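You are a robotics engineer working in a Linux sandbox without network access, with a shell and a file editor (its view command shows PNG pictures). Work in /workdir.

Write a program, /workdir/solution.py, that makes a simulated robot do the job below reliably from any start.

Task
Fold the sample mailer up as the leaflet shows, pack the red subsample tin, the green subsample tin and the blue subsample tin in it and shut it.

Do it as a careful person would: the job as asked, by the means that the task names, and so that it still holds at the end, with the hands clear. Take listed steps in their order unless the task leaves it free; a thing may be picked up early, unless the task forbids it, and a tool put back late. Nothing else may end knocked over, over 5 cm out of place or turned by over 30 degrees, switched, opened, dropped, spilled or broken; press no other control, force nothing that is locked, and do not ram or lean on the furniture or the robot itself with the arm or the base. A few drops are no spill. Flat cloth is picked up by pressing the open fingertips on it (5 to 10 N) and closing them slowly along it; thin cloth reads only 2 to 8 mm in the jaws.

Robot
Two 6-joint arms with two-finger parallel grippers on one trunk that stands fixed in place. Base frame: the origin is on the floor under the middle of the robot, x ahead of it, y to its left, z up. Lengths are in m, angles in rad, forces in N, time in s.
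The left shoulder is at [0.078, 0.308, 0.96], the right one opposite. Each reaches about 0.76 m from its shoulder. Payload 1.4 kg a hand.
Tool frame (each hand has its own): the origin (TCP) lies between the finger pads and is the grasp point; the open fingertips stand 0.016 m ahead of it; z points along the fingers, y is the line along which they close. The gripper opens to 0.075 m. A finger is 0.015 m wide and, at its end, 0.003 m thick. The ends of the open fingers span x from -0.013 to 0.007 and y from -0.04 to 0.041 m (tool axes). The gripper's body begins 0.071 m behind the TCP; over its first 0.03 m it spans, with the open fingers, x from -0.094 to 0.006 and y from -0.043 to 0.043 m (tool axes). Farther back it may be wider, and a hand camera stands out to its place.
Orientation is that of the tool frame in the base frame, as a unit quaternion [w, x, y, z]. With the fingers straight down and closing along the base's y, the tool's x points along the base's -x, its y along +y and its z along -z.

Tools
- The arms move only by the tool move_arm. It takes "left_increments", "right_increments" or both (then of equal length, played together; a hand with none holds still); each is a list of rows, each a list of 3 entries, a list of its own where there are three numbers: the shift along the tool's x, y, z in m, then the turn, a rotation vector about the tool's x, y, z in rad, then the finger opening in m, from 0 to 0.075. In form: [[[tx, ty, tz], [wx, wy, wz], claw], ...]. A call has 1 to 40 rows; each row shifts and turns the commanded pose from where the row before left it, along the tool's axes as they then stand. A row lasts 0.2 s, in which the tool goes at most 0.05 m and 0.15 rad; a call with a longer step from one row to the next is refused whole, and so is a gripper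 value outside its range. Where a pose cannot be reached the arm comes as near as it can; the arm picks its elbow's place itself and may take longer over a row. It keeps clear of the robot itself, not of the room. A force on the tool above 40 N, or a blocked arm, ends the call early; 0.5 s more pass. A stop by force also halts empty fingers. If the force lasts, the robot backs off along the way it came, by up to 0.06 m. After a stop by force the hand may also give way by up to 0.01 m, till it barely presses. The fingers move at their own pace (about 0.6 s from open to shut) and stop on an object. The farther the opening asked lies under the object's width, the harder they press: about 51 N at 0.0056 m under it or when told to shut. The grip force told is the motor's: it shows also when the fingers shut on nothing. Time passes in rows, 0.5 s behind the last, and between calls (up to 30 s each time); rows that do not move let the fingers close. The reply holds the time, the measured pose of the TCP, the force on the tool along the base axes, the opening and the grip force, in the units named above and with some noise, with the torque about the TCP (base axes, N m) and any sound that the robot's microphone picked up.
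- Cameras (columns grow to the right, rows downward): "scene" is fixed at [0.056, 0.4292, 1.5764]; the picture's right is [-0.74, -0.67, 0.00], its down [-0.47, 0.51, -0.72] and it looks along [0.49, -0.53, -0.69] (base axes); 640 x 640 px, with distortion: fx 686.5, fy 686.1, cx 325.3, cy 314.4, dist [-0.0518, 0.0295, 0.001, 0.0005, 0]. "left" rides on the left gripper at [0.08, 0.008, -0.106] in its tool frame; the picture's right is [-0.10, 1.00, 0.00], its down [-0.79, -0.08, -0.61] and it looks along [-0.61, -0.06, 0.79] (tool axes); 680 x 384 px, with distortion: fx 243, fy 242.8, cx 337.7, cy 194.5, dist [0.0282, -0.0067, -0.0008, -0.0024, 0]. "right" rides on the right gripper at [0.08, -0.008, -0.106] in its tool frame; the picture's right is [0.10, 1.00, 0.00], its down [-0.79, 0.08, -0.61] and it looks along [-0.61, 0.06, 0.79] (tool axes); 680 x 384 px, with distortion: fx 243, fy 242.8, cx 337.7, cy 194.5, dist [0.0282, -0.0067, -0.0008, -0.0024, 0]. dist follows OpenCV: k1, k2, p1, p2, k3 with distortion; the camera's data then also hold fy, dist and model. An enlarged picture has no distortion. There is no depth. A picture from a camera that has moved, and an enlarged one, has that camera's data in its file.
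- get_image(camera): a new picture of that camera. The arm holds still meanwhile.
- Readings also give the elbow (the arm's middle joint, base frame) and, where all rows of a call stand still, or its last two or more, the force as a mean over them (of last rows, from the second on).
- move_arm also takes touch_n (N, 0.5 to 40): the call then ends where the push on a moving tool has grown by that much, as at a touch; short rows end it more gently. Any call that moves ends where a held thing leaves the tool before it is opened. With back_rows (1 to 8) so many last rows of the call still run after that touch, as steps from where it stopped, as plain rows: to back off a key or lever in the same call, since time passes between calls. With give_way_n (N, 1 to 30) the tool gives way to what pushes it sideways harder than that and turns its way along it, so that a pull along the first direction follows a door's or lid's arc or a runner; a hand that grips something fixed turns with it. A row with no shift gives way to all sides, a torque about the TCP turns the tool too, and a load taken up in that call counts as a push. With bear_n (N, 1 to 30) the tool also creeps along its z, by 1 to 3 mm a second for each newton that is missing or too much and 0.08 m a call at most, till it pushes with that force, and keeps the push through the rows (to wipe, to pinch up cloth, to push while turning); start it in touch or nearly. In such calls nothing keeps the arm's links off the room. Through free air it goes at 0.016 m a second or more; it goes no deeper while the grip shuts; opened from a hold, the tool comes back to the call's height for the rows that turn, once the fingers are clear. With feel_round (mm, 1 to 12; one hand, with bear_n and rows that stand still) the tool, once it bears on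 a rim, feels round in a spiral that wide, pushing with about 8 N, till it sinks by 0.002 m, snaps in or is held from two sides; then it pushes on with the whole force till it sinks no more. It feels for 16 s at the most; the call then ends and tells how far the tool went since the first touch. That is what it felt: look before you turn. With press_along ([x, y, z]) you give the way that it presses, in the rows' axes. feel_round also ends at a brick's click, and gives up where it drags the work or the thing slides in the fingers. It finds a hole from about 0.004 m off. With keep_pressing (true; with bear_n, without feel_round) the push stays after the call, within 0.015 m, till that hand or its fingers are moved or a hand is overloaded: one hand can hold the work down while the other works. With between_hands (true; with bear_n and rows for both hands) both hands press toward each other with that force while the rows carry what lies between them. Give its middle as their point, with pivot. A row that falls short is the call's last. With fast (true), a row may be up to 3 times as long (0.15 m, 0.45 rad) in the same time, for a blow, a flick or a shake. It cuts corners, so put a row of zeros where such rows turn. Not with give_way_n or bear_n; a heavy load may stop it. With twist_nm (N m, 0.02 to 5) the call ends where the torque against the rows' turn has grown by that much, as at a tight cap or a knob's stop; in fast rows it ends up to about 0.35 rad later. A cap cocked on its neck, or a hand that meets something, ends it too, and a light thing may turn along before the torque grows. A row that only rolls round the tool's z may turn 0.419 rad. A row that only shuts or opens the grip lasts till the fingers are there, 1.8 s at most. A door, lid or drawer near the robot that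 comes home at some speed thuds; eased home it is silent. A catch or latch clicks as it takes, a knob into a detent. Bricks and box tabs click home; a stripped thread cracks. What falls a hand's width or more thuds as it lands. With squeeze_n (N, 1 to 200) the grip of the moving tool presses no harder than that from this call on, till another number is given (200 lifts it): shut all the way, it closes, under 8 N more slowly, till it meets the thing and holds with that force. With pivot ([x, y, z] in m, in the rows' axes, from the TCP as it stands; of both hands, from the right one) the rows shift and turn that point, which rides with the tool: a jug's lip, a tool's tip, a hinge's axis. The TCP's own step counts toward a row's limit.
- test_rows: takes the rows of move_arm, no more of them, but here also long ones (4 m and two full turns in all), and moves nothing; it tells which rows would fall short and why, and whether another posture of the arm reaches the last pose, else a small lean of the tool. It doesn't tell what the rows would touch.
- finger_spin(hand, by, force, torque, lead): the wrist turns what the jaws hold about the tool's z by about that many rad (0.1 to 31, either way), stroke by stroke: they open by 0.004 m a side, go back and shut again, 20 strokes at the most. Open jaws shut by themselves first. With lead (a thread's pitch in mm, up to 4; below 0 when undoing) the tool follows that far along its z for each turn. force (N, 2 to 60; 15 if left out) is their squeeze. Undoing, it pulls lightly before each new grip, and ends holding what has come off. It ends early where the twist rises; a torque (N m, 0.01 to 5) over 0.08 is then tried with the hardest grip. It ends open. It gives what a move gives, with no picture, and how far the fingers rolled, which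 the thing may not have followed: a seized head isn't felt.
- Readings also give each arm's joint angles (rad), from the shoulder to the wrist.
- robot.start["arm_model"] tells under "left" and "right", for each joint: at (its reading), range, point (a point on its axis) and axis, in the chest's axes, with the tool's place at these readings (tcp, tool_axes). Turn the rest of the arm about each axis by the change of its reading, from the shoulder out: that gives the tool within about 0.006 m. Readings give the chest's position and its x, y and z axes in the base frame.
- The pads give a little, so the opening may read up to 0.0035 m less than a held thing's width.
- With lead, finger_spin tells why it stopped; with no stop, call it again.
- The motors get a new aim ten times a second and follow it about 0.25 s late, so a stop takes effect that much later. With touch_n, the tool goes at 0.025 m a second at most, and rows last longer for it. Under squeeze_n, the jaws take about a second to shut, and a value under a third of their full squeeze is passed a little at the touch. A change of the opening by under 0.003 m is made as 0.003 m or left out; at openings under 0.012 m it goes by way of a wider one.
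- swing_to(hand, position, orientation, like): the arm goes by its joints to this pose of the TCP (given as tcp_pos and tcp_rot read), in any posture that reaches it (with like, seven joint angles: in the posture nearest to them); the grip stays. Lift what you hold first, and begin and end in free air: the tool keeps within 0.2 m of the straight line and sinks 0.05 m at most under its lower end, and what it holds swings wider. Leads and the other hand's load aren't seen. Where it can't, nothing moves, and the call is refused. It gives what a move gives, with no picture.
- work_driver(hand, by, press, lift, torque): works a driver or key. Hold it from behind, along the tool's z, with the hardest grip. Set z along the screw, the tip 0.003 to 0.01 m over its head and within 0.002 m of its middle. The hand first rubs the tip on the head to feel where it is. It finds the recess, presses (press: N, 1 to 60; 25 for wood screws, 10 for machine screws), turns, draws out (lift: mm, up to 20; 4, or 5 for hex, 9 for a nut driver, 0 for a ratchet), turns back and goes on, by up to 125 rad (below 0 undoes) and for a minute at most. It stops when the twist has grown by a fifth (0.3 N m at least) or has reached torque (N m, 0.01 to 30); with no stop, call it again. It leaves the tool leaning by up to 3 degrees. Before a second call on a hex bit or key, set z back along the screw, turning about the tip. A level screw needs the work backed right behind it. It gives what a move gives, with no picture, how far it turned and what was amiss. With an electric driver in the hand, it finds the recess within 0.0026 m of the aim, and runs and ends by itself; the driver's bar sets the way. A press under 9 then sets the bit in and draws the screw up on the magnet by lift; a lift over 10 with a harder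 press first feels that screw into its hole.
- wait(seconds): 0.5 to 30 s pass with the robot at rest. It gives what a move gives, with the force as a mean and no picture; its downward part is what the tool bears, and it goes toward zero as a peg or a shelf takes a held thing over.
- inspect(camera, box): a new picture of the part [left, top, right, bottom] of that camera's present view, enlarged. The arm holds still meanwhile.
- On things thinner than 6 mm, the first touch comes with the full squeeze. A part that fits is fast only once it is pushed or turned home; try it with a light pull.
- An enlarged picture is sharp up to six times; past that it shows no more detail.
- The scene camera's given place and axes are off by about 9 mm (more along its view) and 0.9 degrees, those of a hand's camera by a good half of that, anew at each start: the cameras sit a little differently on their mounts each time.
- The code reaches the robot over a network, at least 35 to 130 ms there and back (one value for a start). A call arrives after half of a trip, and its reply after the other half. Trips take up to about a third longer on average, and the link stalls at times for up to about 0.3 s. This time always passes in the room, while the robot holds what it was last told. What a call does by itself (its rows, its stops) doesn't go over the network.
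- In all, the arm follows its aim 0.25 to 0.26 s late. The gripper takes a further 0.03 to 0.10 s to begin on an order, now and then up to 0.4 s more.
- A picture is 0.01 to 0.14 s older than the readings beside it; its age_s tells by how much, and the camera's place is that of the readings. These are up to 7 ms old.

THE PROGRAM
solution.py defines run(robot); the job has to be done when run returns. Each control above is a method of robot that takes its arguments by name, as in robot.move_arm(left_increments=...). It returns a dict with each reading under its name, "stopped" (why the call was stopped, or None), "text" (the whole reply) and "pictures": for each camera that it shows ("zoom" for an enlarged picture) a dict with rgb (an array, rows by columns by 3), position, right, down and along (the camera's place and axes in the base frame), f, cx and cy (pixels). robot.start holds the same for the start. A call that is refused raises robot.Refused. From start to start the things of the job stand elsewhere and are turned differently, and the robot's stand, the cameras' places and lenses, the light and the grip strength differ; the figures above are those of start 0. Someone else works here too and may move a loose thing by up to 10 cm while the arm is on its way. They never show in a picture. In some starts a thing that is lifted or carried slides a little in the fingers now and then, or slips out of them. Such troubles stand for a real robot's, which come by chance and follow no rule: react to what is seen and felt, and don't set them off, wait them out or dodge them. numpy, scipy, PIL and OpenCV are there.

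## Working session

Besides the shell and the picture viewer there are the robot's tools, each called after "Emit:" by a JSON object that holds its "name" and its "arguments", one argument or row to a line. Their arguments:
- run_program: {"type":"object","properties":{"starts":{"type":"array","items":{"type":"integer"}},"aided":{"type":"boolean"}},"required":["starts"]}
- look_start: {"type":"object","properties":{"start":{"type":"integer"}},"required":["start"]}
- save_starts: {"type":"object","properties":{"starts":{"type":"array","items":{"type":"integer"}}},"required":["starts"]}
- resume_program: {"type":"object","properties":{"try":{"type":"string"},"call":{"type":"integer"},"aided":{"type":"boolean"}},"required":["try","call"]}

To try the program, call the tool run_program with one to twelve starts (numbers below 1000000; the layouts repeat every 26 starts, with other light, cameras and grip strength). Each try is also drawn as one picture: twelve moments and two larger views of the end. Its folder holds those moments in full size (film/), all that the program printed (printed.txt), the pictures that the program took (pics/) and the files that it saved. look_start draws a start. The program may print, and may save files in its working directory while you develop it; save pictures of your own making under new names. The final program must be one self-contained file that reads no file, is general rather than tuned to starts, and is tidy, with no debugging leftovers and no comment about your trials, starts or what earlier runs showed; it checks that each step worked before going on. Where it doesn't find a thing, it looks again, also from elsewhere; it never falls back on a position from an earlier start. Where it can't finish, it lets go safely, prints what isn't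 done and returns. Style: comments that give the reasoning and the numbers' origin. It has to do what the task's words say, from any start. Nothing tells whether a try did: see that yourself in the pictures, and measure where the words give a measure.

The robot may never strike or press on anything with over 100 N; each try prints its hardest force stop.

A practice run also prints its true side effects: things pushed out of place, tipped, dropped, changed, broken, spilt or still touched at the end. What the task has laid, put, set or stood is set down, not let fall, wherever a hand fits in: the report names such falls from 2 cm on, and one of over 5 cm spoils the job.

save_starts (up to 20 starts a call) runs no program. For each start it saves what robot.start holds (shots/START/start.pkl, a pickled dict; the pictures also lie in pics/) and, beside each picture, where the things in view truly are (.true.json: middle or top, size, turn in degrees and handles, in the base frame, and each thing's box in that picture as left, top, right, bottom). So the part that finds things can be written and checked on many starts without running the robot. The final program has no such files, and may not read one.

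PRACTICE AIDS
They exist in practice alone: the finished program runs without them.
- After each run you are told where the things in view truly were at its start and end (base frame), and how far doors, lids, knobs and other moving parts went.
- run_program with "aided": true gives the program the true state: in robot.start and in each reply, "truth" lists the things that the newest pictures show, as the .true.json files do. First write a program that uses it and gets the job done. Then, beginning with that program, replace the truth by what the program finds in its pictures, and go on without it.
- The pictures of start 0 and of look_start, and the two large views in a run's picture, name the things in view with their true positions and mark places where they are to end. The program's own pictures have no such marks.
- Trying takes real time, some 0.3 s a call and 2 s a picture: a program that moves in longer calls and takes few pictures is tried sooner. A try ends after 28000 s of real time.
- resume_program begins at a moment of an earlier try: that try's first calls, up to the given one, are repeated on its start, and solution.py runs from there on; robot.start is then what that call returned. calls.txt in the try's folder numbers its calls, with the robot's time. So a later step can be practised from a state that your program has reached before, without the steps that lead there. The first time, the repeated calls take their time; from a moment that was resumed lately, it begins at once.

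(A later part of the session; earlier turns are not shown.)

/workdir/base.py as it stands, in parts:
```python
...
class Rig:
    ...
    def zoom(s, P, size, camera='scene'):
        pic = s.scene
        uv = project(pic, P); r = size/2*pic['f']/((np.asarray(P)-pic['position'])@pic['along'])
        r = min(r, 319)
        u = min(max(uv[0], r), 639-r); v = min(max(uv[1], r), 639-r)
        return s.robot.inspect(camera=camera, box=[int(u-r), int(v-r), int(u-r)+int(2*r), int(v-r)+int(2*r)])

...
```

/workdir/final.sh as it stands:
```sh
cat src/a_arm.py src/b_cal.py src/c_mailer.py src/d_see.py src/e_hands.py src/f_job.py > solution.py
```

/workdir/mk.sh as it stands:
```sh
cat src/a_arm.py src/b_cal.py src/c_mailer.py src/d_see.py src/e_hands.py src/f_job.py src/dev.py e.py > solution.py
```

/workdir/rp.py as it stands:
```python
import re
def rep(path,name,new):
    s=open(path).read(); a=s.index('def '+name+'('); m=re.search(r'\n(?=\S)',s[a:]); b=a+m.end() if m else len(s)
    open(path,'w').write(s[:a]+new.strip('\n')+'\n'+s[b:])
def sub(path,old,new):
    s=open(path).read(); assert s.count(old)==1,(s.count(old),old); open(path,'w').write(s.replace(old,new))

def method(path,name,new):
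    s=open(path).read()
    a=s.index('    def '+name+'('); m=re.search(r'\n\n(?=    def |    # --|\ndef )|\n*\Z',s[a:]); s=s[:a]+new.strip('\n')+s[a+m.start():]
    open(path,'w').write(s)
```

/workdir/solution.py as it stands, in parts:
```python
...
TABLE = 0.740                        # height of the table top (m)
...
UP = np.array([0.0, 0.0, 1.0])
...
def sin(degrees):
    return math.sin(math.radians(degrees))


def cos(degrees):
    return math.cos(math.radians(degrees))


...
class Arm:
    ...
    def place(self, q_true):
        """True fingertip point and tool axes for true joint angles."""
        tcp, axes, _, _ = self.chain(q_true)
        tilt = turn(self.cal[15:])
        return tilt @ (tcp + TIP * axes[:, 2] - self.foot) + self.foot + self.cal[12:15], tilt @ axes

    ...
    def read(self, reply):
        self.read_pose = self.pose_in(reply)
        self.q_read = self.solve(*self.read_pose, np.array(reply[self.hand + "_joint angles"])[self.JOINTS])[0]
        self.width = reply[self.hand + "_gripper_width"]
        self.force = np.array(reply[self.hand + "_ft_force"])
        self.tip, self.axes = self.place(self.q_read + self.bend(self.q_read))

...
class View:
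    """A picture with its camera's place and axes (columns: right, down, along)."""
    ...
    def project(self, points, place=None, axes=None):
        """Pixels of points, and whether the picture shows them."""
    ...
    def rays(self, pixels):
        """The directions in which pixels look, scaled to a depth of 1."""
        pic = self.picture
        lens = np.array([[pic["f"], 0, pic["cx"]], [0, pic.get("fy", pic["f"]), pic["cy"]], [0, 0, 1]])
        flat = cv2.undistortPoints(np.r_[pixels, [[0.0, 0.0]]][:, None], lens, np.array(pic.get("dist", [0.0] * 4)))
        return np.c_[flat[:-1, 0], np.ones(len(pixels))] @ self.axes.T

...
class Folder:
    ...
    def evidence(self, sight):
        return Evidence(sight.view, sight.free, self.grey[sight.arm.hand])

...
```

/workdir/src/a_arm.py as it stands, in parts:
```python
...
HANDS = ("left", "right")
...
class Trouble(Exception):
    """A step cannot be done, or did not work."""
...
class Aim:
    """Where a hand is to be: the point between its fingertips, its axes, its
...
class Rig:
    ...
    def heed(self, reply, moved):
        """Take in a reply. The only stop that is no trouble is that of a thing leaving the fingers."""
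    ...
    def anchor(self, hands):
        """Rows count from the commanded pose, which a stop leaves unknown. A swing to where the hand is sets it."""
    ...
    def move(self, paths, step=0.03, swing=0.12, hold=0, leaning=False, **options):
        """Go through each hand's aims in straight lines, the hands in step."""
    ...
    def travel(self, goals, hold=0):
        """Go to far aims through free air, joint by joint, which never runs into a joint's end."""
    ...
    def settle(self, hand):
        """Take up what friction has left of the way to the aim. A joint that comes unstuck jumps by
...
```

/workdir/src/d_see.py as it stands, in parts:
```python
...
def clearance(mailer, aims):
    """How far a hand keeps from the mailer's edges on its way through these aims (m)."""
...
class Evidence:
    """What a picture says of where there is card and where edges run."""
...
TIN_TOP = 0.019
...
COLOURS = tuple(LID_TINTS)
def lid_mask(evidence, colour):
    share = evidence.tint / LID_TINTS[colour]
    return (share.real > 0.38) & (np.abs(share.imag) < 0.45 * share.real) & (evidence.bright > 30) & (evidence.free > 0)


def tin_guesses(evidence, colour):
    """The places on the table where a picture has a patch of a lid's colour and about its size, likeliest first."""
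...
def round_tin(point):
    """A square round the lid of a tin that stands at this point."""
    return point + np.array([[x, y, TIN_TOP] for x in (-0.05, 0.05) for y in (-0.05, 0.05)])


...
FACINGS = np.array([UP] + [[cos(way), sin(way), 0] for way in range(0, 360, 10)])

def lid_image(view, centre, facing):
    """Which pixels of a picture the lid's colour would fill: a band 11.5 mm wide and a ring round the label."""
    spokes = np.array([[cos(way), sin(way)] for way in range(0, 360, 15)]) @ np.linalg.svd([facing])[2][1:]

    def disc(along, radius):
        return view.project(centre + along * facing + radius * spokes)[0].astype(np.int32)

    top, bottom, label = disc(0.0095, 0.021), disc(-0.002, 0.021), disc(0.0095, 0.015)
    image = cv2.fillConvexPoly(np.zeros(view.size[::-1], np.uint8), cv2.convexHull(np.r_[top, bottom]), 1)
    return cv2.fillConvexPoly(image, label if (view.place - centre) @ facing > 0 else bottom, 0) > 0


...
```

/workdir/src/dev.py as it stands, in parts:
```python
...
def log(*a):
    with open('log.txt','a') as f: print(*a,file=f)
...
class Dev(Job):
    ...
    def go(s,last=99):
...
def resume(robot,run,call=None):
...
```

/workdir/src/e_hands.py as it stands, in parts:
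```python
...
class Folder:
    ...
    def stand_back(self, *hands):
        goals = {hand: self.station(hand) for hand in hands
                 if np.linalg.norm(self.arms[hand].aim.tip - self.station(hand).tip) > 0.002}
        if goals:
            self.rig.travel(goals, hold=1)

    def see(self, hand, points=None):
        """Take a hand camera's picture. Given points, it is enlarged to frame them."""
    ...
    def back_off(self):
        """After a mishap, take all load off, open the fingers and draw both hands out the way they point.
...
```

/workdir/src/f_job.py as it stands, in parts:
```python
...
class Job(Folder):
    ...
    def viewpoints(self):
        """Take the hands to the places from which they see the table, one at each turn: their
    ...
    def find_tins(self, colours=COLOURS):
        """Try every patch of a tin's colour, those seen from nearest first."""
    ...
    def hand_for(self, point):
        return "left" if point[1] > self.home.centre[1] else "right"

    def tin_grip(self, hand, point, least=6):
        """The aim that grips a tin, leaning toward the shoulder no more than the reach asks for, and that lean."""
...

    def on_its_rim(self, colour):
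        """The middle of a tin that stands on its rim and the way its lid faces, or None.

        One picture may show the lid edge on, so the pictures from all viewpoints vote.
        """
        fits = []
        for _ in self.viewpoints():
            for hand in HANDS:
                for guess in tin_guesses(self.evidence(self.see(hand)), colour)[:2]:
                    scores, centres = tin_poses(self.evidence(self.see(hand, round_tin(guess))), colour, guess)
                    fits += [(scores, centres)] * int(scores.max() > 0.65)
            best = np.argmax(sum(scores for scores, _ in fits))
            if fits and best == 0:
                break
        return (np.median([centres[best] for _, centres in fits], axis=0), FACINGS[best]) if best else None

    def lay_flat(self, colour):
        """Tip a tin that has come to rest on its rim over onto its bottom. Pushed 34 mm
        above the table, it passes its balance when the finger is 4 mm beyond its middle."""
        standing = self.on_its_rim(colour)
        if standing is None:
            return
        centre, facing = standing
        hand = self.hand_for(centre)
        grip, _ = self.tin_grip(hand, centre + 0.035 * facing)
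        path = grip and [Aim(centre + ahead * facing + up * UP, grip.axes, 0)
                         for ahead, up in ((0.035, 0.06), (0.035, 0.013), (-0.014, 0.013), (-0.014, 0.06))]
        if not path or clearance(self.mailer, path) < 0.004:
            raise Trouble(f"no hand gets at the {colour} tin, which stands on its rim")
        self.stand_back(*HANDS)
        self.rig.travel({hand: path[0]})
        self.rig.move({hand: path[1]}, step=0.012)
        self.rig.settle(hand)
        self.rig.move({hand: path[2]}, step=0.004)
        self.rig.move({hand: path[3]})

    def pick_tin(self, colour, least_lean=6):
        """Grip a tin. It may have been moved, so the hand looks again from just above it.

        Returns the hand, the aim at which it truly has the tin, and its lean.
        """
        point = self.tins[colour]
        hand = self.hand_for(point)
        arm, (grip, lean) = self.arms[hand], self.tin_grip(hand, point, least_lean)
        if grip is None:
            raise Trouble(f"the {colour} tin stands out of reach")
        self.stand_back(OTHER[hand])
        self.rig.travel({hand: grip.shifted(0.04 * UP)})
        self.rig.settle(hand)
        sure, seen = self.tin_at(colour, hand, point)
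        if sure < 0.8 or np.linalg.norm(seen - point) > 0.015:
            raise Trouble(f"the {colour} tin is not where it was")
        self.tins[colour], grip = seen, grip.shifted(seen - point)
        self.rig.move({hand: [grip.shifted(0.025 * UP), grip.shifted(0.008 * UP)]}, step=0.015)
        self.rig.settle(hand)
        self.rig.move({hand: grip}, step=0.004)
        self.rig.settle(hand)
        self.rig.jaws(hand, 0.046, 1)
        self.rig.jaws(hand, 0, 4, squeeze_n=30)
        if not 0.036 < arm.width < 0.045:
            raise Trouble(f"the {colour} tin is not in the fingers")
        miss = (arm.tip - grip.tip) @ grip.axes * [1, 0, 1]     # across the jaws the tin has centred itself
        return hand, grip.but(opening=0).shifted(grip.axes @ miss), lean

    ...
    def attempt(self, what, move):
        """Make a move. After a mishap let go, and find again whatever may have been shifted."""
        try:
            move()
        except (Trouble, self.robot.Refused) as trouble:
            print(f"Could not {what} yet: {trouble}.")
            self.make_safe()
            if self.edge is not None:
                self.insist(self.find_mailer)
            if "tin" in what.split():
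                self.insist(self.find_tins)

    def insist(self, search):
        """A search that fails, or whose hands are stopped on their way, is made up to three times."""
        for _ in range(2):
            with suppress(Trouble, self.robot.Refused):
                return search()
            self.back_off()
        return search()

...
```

```bash
cd /workdir && cat runs/157_start200/log.txt | cut -c1-140; cat runs/157_start200/printed.txt | tail -5
```

```text
   swing 790 l [0 0 0] 1325.9
   swing 791 r [0 0 0] 0.8
   797 M-2,-0,-0    
   red flat 0.84 rim 0.27 way 170 opp 0.16 [ 0.423 -0.031  0.75 ] 0.1s
   red flat 0.91 rim 0.27 way 190 opp 0.16 [ 0.423 -0.025  0.75 ] 0.1s
   red flat 0.33 rim 0.29 way 160 opp 0.11 [ 0.352 -0.601  0.75 ] 0.1s
red None
   blue flat 0.16 rim 0.94 way 250 opp 0.88 [ 0.418 -0.392  0.761] 0.1s
   blue flat 0.15 rim 0.95 way 250 opp 0.89 [ 0.418 -0.392  0.761] 0.1s
   blue flat 0.10 rim 0.88 way 250 opp 0.80 [ 0.419 -0.393  0.761] 0.1s
   blue flat 0.04 rim 0.25 way 340 opp 0.11 [ 0.392 -0.358  0.761] 0.1s
   no red 840 0.20
   no red 841 0.57
   no blue 844 0.33
    n=s.robot.n; old=dict(s.tins); super().find_tins(colours)
                                   ~~~~~~~~~~~~~~~~~^^^^^^^^^
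  File "solution.py", line 2148, in find_tins
    raise Trouble(f"the {colour} tin is not seen")
<run_path>.Trouble: the blue tin is not seen
```

```bash
cd /workdir && python3 - <<'E'
from rp import sub
s=open('src/d_see.py').read()
i=s.index('def lid_image(')
s=s[:i]+'''def draw_tin(view, centre, facing):
    """The pixels that a tin's colour would fill (a band 11.5 mm wide and a ring round the label), and its outline."""
    spokes = np.array([[cos(way), sin(way)] for way in range(0, 360, 15)]) @ np.linalg.svd([facing])[2][1:]
    top, label, seam, bottom = (view.project(centre + along * facing + radius * spokes)[0].astype(np.int32) for
                                along, radius in ((0.0095, 0.021), (0.0095, 0.015), (-0.002, 0.021), (-0.0095, 0.02)))
    lid, outline = np.zeros((2, *view.size[::-1]), np.uint8)
    cv2.fillConvexPoly(lid, cv2.convexHull(np.r_[top, seam]), 1)
    cv2.fillConvexPoly(lid, label if (view.place - centre) @ facing > 0 else seam, 0)
    cv2.polylines(outline, [cv2.convexHull(np.r_[top, seam, bottom])], True, 1)
    return lid > 0, outline > 0


def tin_poses(evidence, colour, guess):
    """For each of FACINGS, how well such a tin near the guess fits the picture (up to 1), and its middle.

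    Seen edge on, the band looks the same from both sides; the outline tells on which the metal body is.
    """
    view, free, seen, scores, centres = evidence.view, evidence.free > 0, lid_mask(evidence, colour), [], []
    edges = cv2.dilate(np.linalg.norm(evidence.slopes, axis=2), np.ones((7, 7)))

    def middle(image):
        moments = cv2.moments(image.astype(np.uint8))
        ray = view.rays(np.array([[moments["m10"], moments["m01"]]]) / max(moments["m00"], 1))[0]
        return ray * (TABLE + 0.021 - view.place[2]) / min(ray[2], -1e-3)

    for facing in FACINGS:
        centre = guess + (TIN_TOP / 2 if facing[2] else 0.021) * UP
        for _ in range(3):
            centre = centre + middle(seen) - middle(draw_tin(view, centre, facing)[0] & free)
        lid, outline = (image & free for image in draw_tin(view, centre, facing))
        scores.append((lid & seen).sum() / max((lid | seen).sum(), 1) * edges[outline].sum() / max(outline.sum(), 1))
        centres.append(centre)
    return np.array(scores), np.array(centres)
'''
open('src/d_see.py','w').write(s)
E
sh final.sh; cat > rim.py <<'E'
import sys,glob,json,numpy as np,cv2
from PIL import Image
import solution as S
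def load(f):
    j=json.load(open(f[:-4]+'.json')); j['rgb']=np.array(Image.open(f).convert('RGB')); return S.View(j)
out=[]
for run,colour,at in (('157_start200','blue',[.42,-.395]),('157_start200','red',[.426,-.025]),('156_start200','blue',[.42,-.395]),('153_start403','green',None)):
    fs=sorted(glob.glob(f'runs/{run}/pics/*zoom.png'),key=lambda p:int(p.split('/')[-1].split('_')[0]))
    if run.startswith('156'): fs=fs[-8:]
    n=0
    for f in fs:
        v=load(f)
        if v.picture['f']<600: continue
        ev=S.Evidence(v,np.ones(v.size[::-1],np.float32),S.USUAL_GREY)
        m=S.lid_mask(ev,colour)
        if m.sum()<500 or n>=7: continue
        g=S.tin_guesses(ev,colour)
        if not g: continue
        s,c=S.tin_poses(ev,colour,g[0]); k=1+s[1:].argmax(); n+=1
        print(run,f.split('/')[-1],colour,f"flat {s[0]:.2f} rim {s[k]:.2f} way {10*(k-1)} opp {s[1+(k+17)%36]:.2f}",np.round(c[s.argmax()],3))
E
python3 rim.py
```

```text
157_start200 878_zoom.png blue flat 0.08 rim 0.71 way 70 opp 0.61 [ 0.431 -0.394  0.761]
157_start200 882_zoom.png blue flat 0.07 rim 0.69 way 70 opp 0.60 [ 0.427 -0.394  0.761]
157_start200 886_zoom.png blue flat 0.04 rim 0.46 way 70 opp 0.39 [ 0.434 -0.398  0.761]
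157_start200 900_zoom.png blue flat 0.02 rim 0.09 way 340 opp 0.04 [ 0.406 -0.352  0.761]
157_start200 917_zoom.png blue flat 0.02 rim 0.09 way 340 opp 0.04 [ 0.405 -0.354  0.761]
157_start200 872_zoom.png red flat 0.56 rim 0.17 way 160 opp 0.08 [ 0.411 -0.029  0.75 ]
157_start200 874_zoom.png red flat 0.74 rim 0.20 way 190 opp 0.08 [ 0.426 -0.016  0.75 ]
157_start200 875_zoom.png red flat 0.11 rim 0.13 way 160 opp 0.04 [ 0.372 -0.595  0.761]
157_start200 913_zoom.png red flat 0.24 rim 0.45 way 350 opp 0.24 [0.294 0.192 0.761]
157_start200 914_zoom.png red flat 0.12 rim 0.12 way 160 opp 0.04 [ 0.371 -0.604  0.75 ]
157_start200 915_zoom.png red flat 0.57 rim 0.17 way 170 opp 0.09 [ 0.414 -0.028  0.75 ]
157_start200 916_zoom.png red flat 0.58 rim 0.17 way 160 opp 0.08 [ 0.414 -0.028  0.75 ]
156_start200 907_zoom.png blue flat 0.04 rim 0.46 way 70 opp 0.39 [ 0.434 -0.398  0.761]
156_start200 924_zoom.png blue flat 0.08 rim 0.71 way 70 opp 0.60 [ 0.431 -0.397  0.761]
156_start200 928_zoom.png blue flat 0.07 rim 0.69 way 70 opp 0.61 [ 0.427 -0.394  0.761]
156_start200 932_zoom.png blue flat 0.03 rim 0.46 way 70 opp 0.40 [ 0.434 -0.398  0.761]
153_start403 041_zoom.png green flat 0.06 rim 0.08 way 170 opp 0.06 [ 0.43  -0.664  0.761]
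153_start403 042_zoom.png green flat 0.76 rim 0.15 way 190 opp 0.07 [0.548 0.18  0.75 ]
153_start403 095_zoom.png green flat 0.75 rim 0.15 way 290 opp 0.07 [0.607 0.264 0.75 ]
153_start403 163_zoom.png green flat 0.14 rim 0.23 way 270 opp 0.16 [0.62  0.226 0.761]
153_start403 164_zoom.png green flat 0.07 rim 0.19 way 0 opp 0.13 [ 0.432 -0.669  0.761]
153_start403 165_zoom.png green flat 0.76 rim 0.15 way 190 opp 0.07 [0.607 0.263 0.75 ]
153_start403 605_zoom.png green flat 0.18 rim 0.19 way 280 opp 0.15 [0.617 0.23  0.761]
```

```bash
cd /workdir && python3 - <<'E'
from rp import sub
s=open('src/f_job.py').read()
i=s.index('    def on_its_rim(');j=s.index('    def pick_tin(')
s=s[:i]+'''    def on_its_rim(self, colour):
        """The middle of a tin that stands on its rim and the way its lid faces, or None.

        The pictures from all viewpoints vote. One of a tin scores 0.55 and more, one of anything else up to 0.45.
        """
        fits = []
        for _ in self.viewpoints():
            for hand in HANDS:
                for guess in tin_guesses(self.evidence(self.see(hand)), colour)[:2]:
                    scores, centres = tin_poses(self.evidence(self.see(hand, round_tin(guess))), colour, guess)
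                    fits += [(scores, centres)] * int(scores.max() > 0.52)
            best = np.argmax(sum(scores for scores, _ in fits))
            if fits and best == 0:
                break
        return (np.median([centres[best] for _, centres in fits], axis=0), FACINGS[best]) if best else None

    def tip_over(self, centre, facing):
        """Tip a tin that stands on its rim over onto its bottom. Pushed 13 mm above
        its middle, it passes its balance when the finger is 4 mm beyond that."""
        hand = self.hand_for(centre)
        grip, _ = self.tin_grip(hand, centre + 0.035 * facing)
        path = grip and [Aim(centre + ahead * facing + up * UP, grip.axes, 0)
                         for ahead, up in ((0.035, 0.06), (0.035, 0.013), (-0.014, 0.013), (-0.014, 0.06))]
        if path and clearance(self.mailer, path) > 0.004:
            self.stand_back(*HANDS)
            self.rig.travel({hand: path[0]})
            self.rig.move({hand: path[1]}, step=0.012)
            self.rig.settle(hand)
            self.rig.move({hand: path[2]}, step=0.004)
            self.rig.move({hand: path[3]})

    def recover_tin(self, colour):
        """Find the tins after a mishap with this one, which may have come to rest on its rim."""
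        standing = self.on_its_rim(colour)
        if standing:
            self.tip_over(*standing)
        self.find_tins()

'''+s[j:]
open('src/f_job.py','w').write(s)
sub('src/f_job.py','''            if "tin" in what.split():
                self.insist(self.find_tins)

    def insist(self, search):''','''            for colour in set(COLOURS) & set(what.split()):
                self.insist(self.recover_tin, colour)

    def insist(self, search, *arguments):''')
sub('src/f_job.py','''                return search()
            self.back_off()
        return search()''','''                return search(*arguments)
            self.back_off()
        return search(*arguments)''')
E
cat > e.py <<'E'
def run(robot):
    job = resume(robot, '156_start200', 789)
    job.rig.heed(robot.start, ())
    job.rig.adrift = set(HANDS); job.rig.anchor(HANDS)
    job.stage = 9
    G = globals(); tp = tin_poses
    def logged(evidence, colour, guess):
        s, c = tp(evidence, colour, guess); k = 1 + s[1:].argmax()
        log(f"   {colour} flat {s[0]:.2f} rim {s[k]:.2f} way {10*(k-1)} opp {s[1+(k+17)%36]:.2f}", np.round(c[s.argmax()], 3))
        return s, c
    G['tin_poses'] = logged
    def slipped(): raise Trouble("a tin slipped")
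    job.attempt("pack the blue tin", slipped)
    job.go(9)
E
sh mk.sh
```

```text
(no output)
```

Emit:
{"name": "resume_program", "arguments": {
  "try": "156_start200",
  "call": 801,
  "aided": true
}}

```text
start 200: the program crashed; ended at 1470 s after 139 calls; force stops 0; side effects: none; picture: runs/158_start200/film.png
truly, at the start (base frame, m): sample mailer middle [0.488, -0.065, 0.741], turned 98.0 degrees; subsample tin middle [0.449, 0.197, 0.749], turned -142.0 degrees; sample mailer inside top [0.484, -0.066, 0.743], turned 98.0 degrees; subsample tin middle [0.431, 0.301, 0.749], turned -116.0 degrees; subsample tin middle [0.348, -0.286, 0.749], turned 64.0 degrees; sample mailer lid middle [0.33, -0.086, 0.741], turned to -0.0 degrees (shut 90.0, open 0.0); sample mailer tuck flap middle [0.255, -0.096, 0.741], turned to -0.0 degrees (shut 90.0, open 0.0); sample mailer left lid wing middle [0.343, -0.189, 0.741], turned to 0.0 degrees (shut 90.0, open 0.0); sample mailer back wall middle [0.408, -0.076, 0.741], turned to -0.0 degrees (shut 90.0, open 0.0); sample mailer left back ear middle [0.424, -0.187, 0.741], turned to 0.0 degrees (shut 90.0, open 0.0); sample mailer right lid wing middle [0.316, 0.016, 0.741], turned to 0.0 degrees (shut 90.0, open 0.0); sample mailer right back ear middle [0.394, 0.036, 0.741], turned to 0.0 degrees (shut 90.0, open 0.0); sample mailer left outer wall middle [0.504, -0.186, 0.741], turned to -0.0 degrees (shut 90.0, open 0.0); sample mailer left wall top middle [0.508, -0.219, 0.741], turned to -0.0 degrees (shut 90.0, open 0.0); sample mailer right inner wall middle [0.463, 0.12, 0.741], turned to 0.0 degrees (shut 90.0, open 0.0); sample mailer right wall top middle [0.467, 0.088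, 0.741], turned to -0.0 degrees (shut 90.0, open 0.0)
truly, at the end (base frame, m): sample mailer middle [0.426, -0.025, 0.741], turned -96.0 degrees; subsample tin middle [0.426, -0.025, 0.752], turned 139.0 degrees; sample mailer inside top [0.43, -0.026, 0.743], turned -96.0 degrees; subsample tin middle [0.432, 0.024, 0.752], turned 136.0 degrees; subsample tin middle [0.407, -0.465, 0.761], turned -16.0 degrees; sample mailer left lid wing middle [0.507, 0.07, 0.846], turned to 0.2 degrees (shut 90.0, open 0.0); sample mailer right lid wing middle [0.488, -0.135, 0.846], turned to -5.8 degrees (shut 90.0, open 0.0); sample mailer left wall top middle [0.436, 0.064, 0.799], turned to 94.9 degrees (shut 90.0, open 0.0); sample mailer right wall top middle [0.417, -0.115, 0.799], turned to 94.8 degrees (shut 90.0, open 0.0); sample mailer left outer wall middle [0.436, 0.068, 0.771], turned to 89.5 degrees (shut 90.0, open 0.0); sample mailer left inner wall middle [0.435, 0.061, 0.771], turned to 84.4 degrees (shut 90.0, open 0.0); sample mailer left front ear middle [0.406, 0.067, 0.769], turned to 89.4 degrees (shut 90.0, open 0.0); sample mailer right outer wall middle [0.417, -0.118, 0.771], turned to 89.5 degrees (shut 90.0, open 0.0); sample mailer left back ear middle [0.465, 0.061, 0.769], turned to 89.4 degrees (shut 90.0, open 0.0); sample mailer right inner wall middle [0.417, -0.111, 0.771], turned to 84.4 degrees (shut 90.0, open 0.0); sample mailer right front ear middle [0.388, -0.112, 0.769], turned to 89.4 degrees (shut 90.0, open 0.0)
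truly, parts that move: sample mailer lid turns from 90 (shut) to 0 (open) degrees: -0 at the start, -20.5 to -0 on the way, -20.5 at the end; sample mailer tuck flap turns from 90 (shut) to 0 (open) degrees: -0 at the start, -0 to -0 on the way, -0 at the end; sample mailer left lid wing turns from 90 (shut) to 0 (open) degrees: 0 at the start, 0 to 0.2 on the way, 0.2 at the end; sample mailer back wall turns from 90 (shut) to 0 (open) degrees: -0 at the start, -0 to 89.4 on the way, 89.4 at the end; sample mailer left back ear turns from 90 (shut) to 0 (open) degrees: 0 at the start, 0 to 89.4 on the way, 89.4 at the end; sample mailer right lid wing turns from 90 (shut) to 0 (open) degrees: 0 at the start, -5.8 to 0 on the way, -5.8 at the end; sample mailer right back ear turns from 90 (shut) to 0 (open) degrees: 0 at the start, 0 to 89.4 on the way, 89.4 at the end; sample mailer left outer wall turns from 90 (shut) to 0 (open) degrees: -0 at the start, -0 to 89.5 on the way, 89.5 at the end
Could not pack the blue tin yet: .
Traceback (most recent call last):
  File "solution.py", line 2728, in attempt
    try: move()
         ~~~~^^
  File "solution.py", line 2777, in slipped
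    def slipped(): raise Trouble("a tin slipped")
                   ^^^^^^^^^^^^^^^^^^^^^^^^^^^^^^
<run_path>.Trouble: a tin slipped

During handling of the above exception, another exception occurred:

Traceback (most recent call last):
  File "solution.py", line 2528, in attempt
    move()
    ~~~~^^
  File "solution.py", line 2735, in again
    def again(): raise Trouble('')
                 ^^^^^^^^^^^^^^^^^
<run_path>.Trouble

During handling of the above exception, another exception occurred:

Traceback (most recent call last):
  File "solution.py", line 2778, in run
    job.attempt("pack the blue tin", slipped)
    ~~~~~~~~~~~^^^^^^^^^^^^^^^^^^^^^^^^^^^^^^
  File "solution.py", line 2736, in attempt
    Job.attempt(s,what,again)
    ~~~~~~~~~~~^^^^^^^^^^^^^^
  File "solution.py", line 2535, in attempt
    self.insist(self.recover_tin, colour)
    ~~~~~~~~~~~^^^^^^^^^^^^^^^^^^^^^^^^^^
  File "solution.py", line 2543, in insist
    return search(*arguments)
  File "solution.py", line 2296, in recover_tin
    self.find_tins()
    ~~~~~~~~~~~~~~^^
  File "solution.py", line 2690, in find_tins
    n=s.robot.n; old=dict(s.tins); super().find_tins(colours)
                                   ~~~~~~~~~~~~~~~~~^^^^^^^^^
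  File "solution.py", line 2152, in find_tins
    raise Trouble(f"the {colour} tin is not seen")
<run_path>.Trouble: the blue tin is not seen
```

```bash
cd /workdir && cat runs/158_start200/log.txt | cut -c1-140
```

```text
   swing 790 l [0 0 0] 1325.9
   swing 791 r [0 0 0] 0.8
791 pack the blue tin
  TROUBLE 791 a tin slipped 0.0196 0.0 
   797 M-2,-0,-0    
   blue flat 0.08 rim 0.70 way 70 opp 0.63 [ 0.415 -0.399  0.761]
   blue flat 0.07 rim 0.70 way 70 opp 0.64 [ 0.415 -0.399  0.761]
   blue flat 0.04 rim 0.39 way 70 opp 0.38 [ 0.417 -0.401  0.761]
   no red 822 0.59
   no blue 825 0.27
   no blue 829 0.27
   no blue 833 0.36
   blue flat 0.10 rim 0.63 way 80 opp 0.50 [ 0.411 -0.422  0.761]
   blue flat 0.09 rim 0.60 way 80 opp 0.58 [ 0.411 -0.423  0.761]
   blue flat 0.05 rim 0.34 way 70 opp 0.22 [ 0.414 -0.422  0.761]
   no red 868 0.23
   no red 869 0.60
   no blue 872 0.43
   no blue 876 0.47
   no blue 880 0.40
   blue flat 0.10 rim 0.60 way 80 opp 0.44 [ 0.406 -0.445  0.761]
   blue flat 0.10 rim 0.57 way 80 opp 0.51 [ 0.406 -0.446  0.761]
   blue flat 0.09 rim 0.31 way 310 opp 0.09 [ 0.406 -0.443  0.761]
   no red 914 0.18
   no red 915 0.59
   no blue 918 0.43
   no blue 922 0.45
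```

```bash
cd /workdir && cat e.py && wc -l src/*.py && grep -n "def tip_over" -B40 -A90 src/f_job.py
```

```text
def run(robot):
    job = resume(robot, '156_start200', 789)
    job.rig.heed(robot.start, ())
    job.rig.adrift = set(HANDS); job.rig.anchor(HANDS)
    job.stage = 9
    G = globals(); tp = tin_poses
    def logged(evidence, colour, guess):
        s, c = tp(evidence, colour, guess); k = 1 + s[1:].argmax()
        log(f"   {colour} flat {s[0]:.2f} rim {s[k]:.2f} way {10*(k-1)} opp {s[1+(k+17)%36]:.2f}", np.round(c[s.argmax()], 3))
        return s, c
    G['tin_poses'] = logged
    def slipped(): raise Trouble("a tin slipped")
    job.attempt("pack the blue tin", slipped)
    job.go(9)
   427 src/a_arm.py
   259 src/b_cal.py
   123 src/c_mailer.py
   423 src/d_see.py
   197 src/dev.py
   773 src/e_hands.py
   563 src/f_job.py
  2765 total
231-        mailer, arm, point = self.mailer, self.arms[hand], self.tins[colour]
232-        v, choices = mailer.flat("base", point)[1], []
233-        ends = [mailer.at(arm.side * 245, along, 0) for along in (np.clip(v, -20, 170), v, 70, 170, -20)]
234-        ends = [end for end in ends if self.room_for(colour, end)]
235-        for end, (spin, lean_u, lean_v) in itertools.product(ends, DRAGS):
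236-            touch = Aim(point + (TIN_TOP + 0.002) * UP, mailer.hand(arm.side * spin, arm.side * lean_u, lean_v), 0)
237-            path = [touch.shifted(end - point + 0.05 * UP), touch.shifted(0.02 * UP), touch, touch.shifted(end - point)]
238-            if arm.reaches(path, elbow=0.6):
239-                choices.append((min(clearance(mailer, [self.station(hand), *path]), 0.015), end, path))
240-        gap, end, path = max(choices, key=lambda choice: choice[0], default=(0, None, None))
241-        if gap < 0.004:
242-            raise Trouble(f"no hand gets at the {colour} tin beside the box")
243-        self.drag_tin(colour, hand, path[2], end - point, path[:2], path[:1])
244-
245-    def seat_tin(self, colour, hand):
246-        """Slide a tin that is in the box, but not in a slot, to the nearest free one."""
247-        mailer, side, point = self.mailer, self.arms[hand].side, self.tins[colour]
248-        u, _, _ = mailer.flat("base", point)
249-        way = mailer.at(min(self.free_slots(colour), key=lambda slot: abs(slot - u)), 2, 2.8) - point
250-        touch = Aim(point + (TIN_TOP + 0.001) * UP, mailer.hand(side * 90, side * 12), 0)
251-        outside = touch.but(tip=mailer.at(side * 190, -25, 95))
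252-        self.drag_tin(colour, hand, touch, way, [outside, touch.shifted(0.06 * UP), touch.shifted(0.02 * UP)],
253-                      [touch.shifted(way + 0.06 * UP), outside])
254-
255-    def on_its_rim(self, colour):
256-        """The middle of a tin that stands on its rim and the way its lid faces, or None.
257-
258-        The pictures from all viewpoints vote. One of a tin scores 0.55 and more, one of anything else up to 0.45.
259-        """
260-        fits = []
261-        for _ in self.viewpoints():
262-            for hand in HANDS:
263-                for guess in tin_guesses(self.evidence(self.see(hand)), colour)[:2]:
264-                    scores, centres = tin_poses(self.evidence(self.see(hand, round_tin(guess))), colour, guess)
265-                    fits += [(scores, centres)] * int(scores.max() > 0.52)
266-            best = np.argmax(sum(scores for scores, _ in fits))
267-            if fits and best == 0:
268-                break
269-        return (np.median([centres[best] for _, centres in fits], axis=0), FACINGS[best]) if best else None
270-
271:    def tip_over(self, centre, facing):
272-        """Tip a tin that stands on its rim over onto its bottom. Pushed 13 mm above
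273-        its middle, it passes its balance when the finger is 4 mm beyond that."""
274-        hand = self.hand_for(centre)
275-        grip, _ = self.tin_grip(hand, centre + 0.035 * facing)
276-        path = grip and [Aim(centre + ahead * facing + up * UP, grip.axes, 0)
277-                         for ahead, up in ((0.035, 0.06), (0.035, 0.013), (-0.014, 0.013), (-0.014, 0.06))]
278-        if path and clearance(self.mailer, path) > 0.004:
279-            self.stand_back(*HANDS)
280-            self.rig.travel({hand: path[0]})
281-            self.rig.move({hand: path[1]}, step=0.012)
282-            self.rig.settle(hand)
283-            self.rig.move({hand: path[2]}, step=0.004)
284-            self.rig.move({hand: path[3]})
285-
286-    def recover_tin(self, colour):
287-        """Find the tins after a mishap with this one, which may have come to rest on its rim."""
288-        standing = self.on_its_rim(colour)
289-        if standing:
290-            self.tip_over(*standing)
291-        self.find_tins()
292-
293-    def pick_tin(self, colour, least_lean=6):
294-        """Grip a tin. It may have been moved, so the hand looks again from just above it.
295-
296-        Returns the hand, the aim at which it truly has the tin, and its lean.
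297-        """
298-        point = self.tins[colour]
299-        hand = self.hand_for(point)
300-        arm, (grip, lean) = self.arms[hand], self.tin_grip(hand, point, least_lean)
301-        if grip is None:
302-            raise Trouble(f"the {colour} tin stands out of reach")
303-        self.stand_back(OTHER[hand])
304-        self.rig.travel({hand: grip.shifted(0.04 * UP)})
305-        self.rig.settle(hand)
306-        sure, seen = self.tin_at(colour, hand, point)
307-        if sure < 0.8 or np.linalg.norm(seen - point) > 0.015:
308-            raise Trouble(f"the {colour} tin is not where it was")
309-        self.tins[colour], grip = seen, grip.shifted(seen - point)
310-        self.rig.move({hand: [grip.shifted(0.025 * UP), grip.shifted(0.008 * UP)]}, step=0.015)
311-        self.rig.settle(hand)
312-        self.rig.move({hand: grip}, step=0.004)
313-        self.rig.settle(hand)
314-        self.rig.jaws(hand, 0.046, 1)
315-        self.rig.jaws(hand, 0, 4, squeeze_n=30)
316-        if not 0.036 < arm.width < 0.045:
317-            raise Trouble(f"the {colour} tin is not in the fingers")
318-        miss = (arm.tip - grip.tip) @ grip.axes * [1, 0, 1]     # across the jaws the tin has centred itself
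319-        return hand, grip.but(opening=0).shifted(grip.axes @ miss), lean
320-
321-    def carry(self, hand, path, **options):
322-        """Take a held tin along a path. After a stop it goes on, unless the tin has slipped out."""
323-        arm = self.arms[hand]
324-        for _ in range(4):
325-            try:
326-                stop = self.rig.move({hand: path}, **options)
327-            except Trouble as trouble:
328-                stop = trouble
329-            if arm.width < 0.036:
330-                raise Trouble("a tin slipped out of the fingers")
331-            if not stop:
332-                return
333-            path = path[int(np.argmin([np.linalg.norm(aim.tip - arm.tip) for aim in path])):]
334-        raise Trouble("a tin cannot be carried on")
335-
336-    def room_for(self, colour, spot):
337-        """Whether a spot is bare table, with room for the fingers between a tin there and the others."""
338-        return (spot[0] > self.edge + 0.04 and self.table.bare(spot, 0.045)
339-                and all(np.linalg.norm(spot - tin) > 0.085 for other, tin in self.tins.items() if other != colour))
340-
341-    def spare_spot(self, colour):
342-        """The nearest bare spot of the table that is out of the way and in easy reach."""
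343-        point = self.tins[colour]
344-        hand = self.hand_for(point)
345-        spots = [np.array([x, y, TABLE]) for x in np.arange(self.edge + 0.06, 0.66, 0.02)
346-                 for y in np.arange(-0.52, 0.37, 0.02)]
347-        for spot in sorted(spots, key=lambda spot: np.linalg.norm(spot - point)):
348-            if (self.hand_for(spot) == hand and np.linalg.norm((spot - self.arms[hand].foot)[:2]) < 0.56
349-                    and not any(self.in_the_way(spot + [dx, dy, 0]) for dx in (-0.01, 0.01) for dy in (-0.01, 0.01))
350-                    and self.room_for(colour, spot)):
351-                return spot
352-        raise Trouble(f"there is no room to put the {colour} tin aside")
353-
354-    def well_placed(self, colour):
355-        point = self.tins[colour]
356-        return not self.in_the_way(point) and self.tin_grip(self.hand_for(point), point)[1] <= 26
357-
358-    def put_down(self, hand, down):
359-        self.carry(hand, [down.shifted(0.008 * UP), down], step=0.005)
360-        self.rig.jaws(hand, 0.06, 2, squeeze_n=200)
361-        self.rig.move({hand: down.but(opening=0.065).shifted(0.045 * UP)})
```

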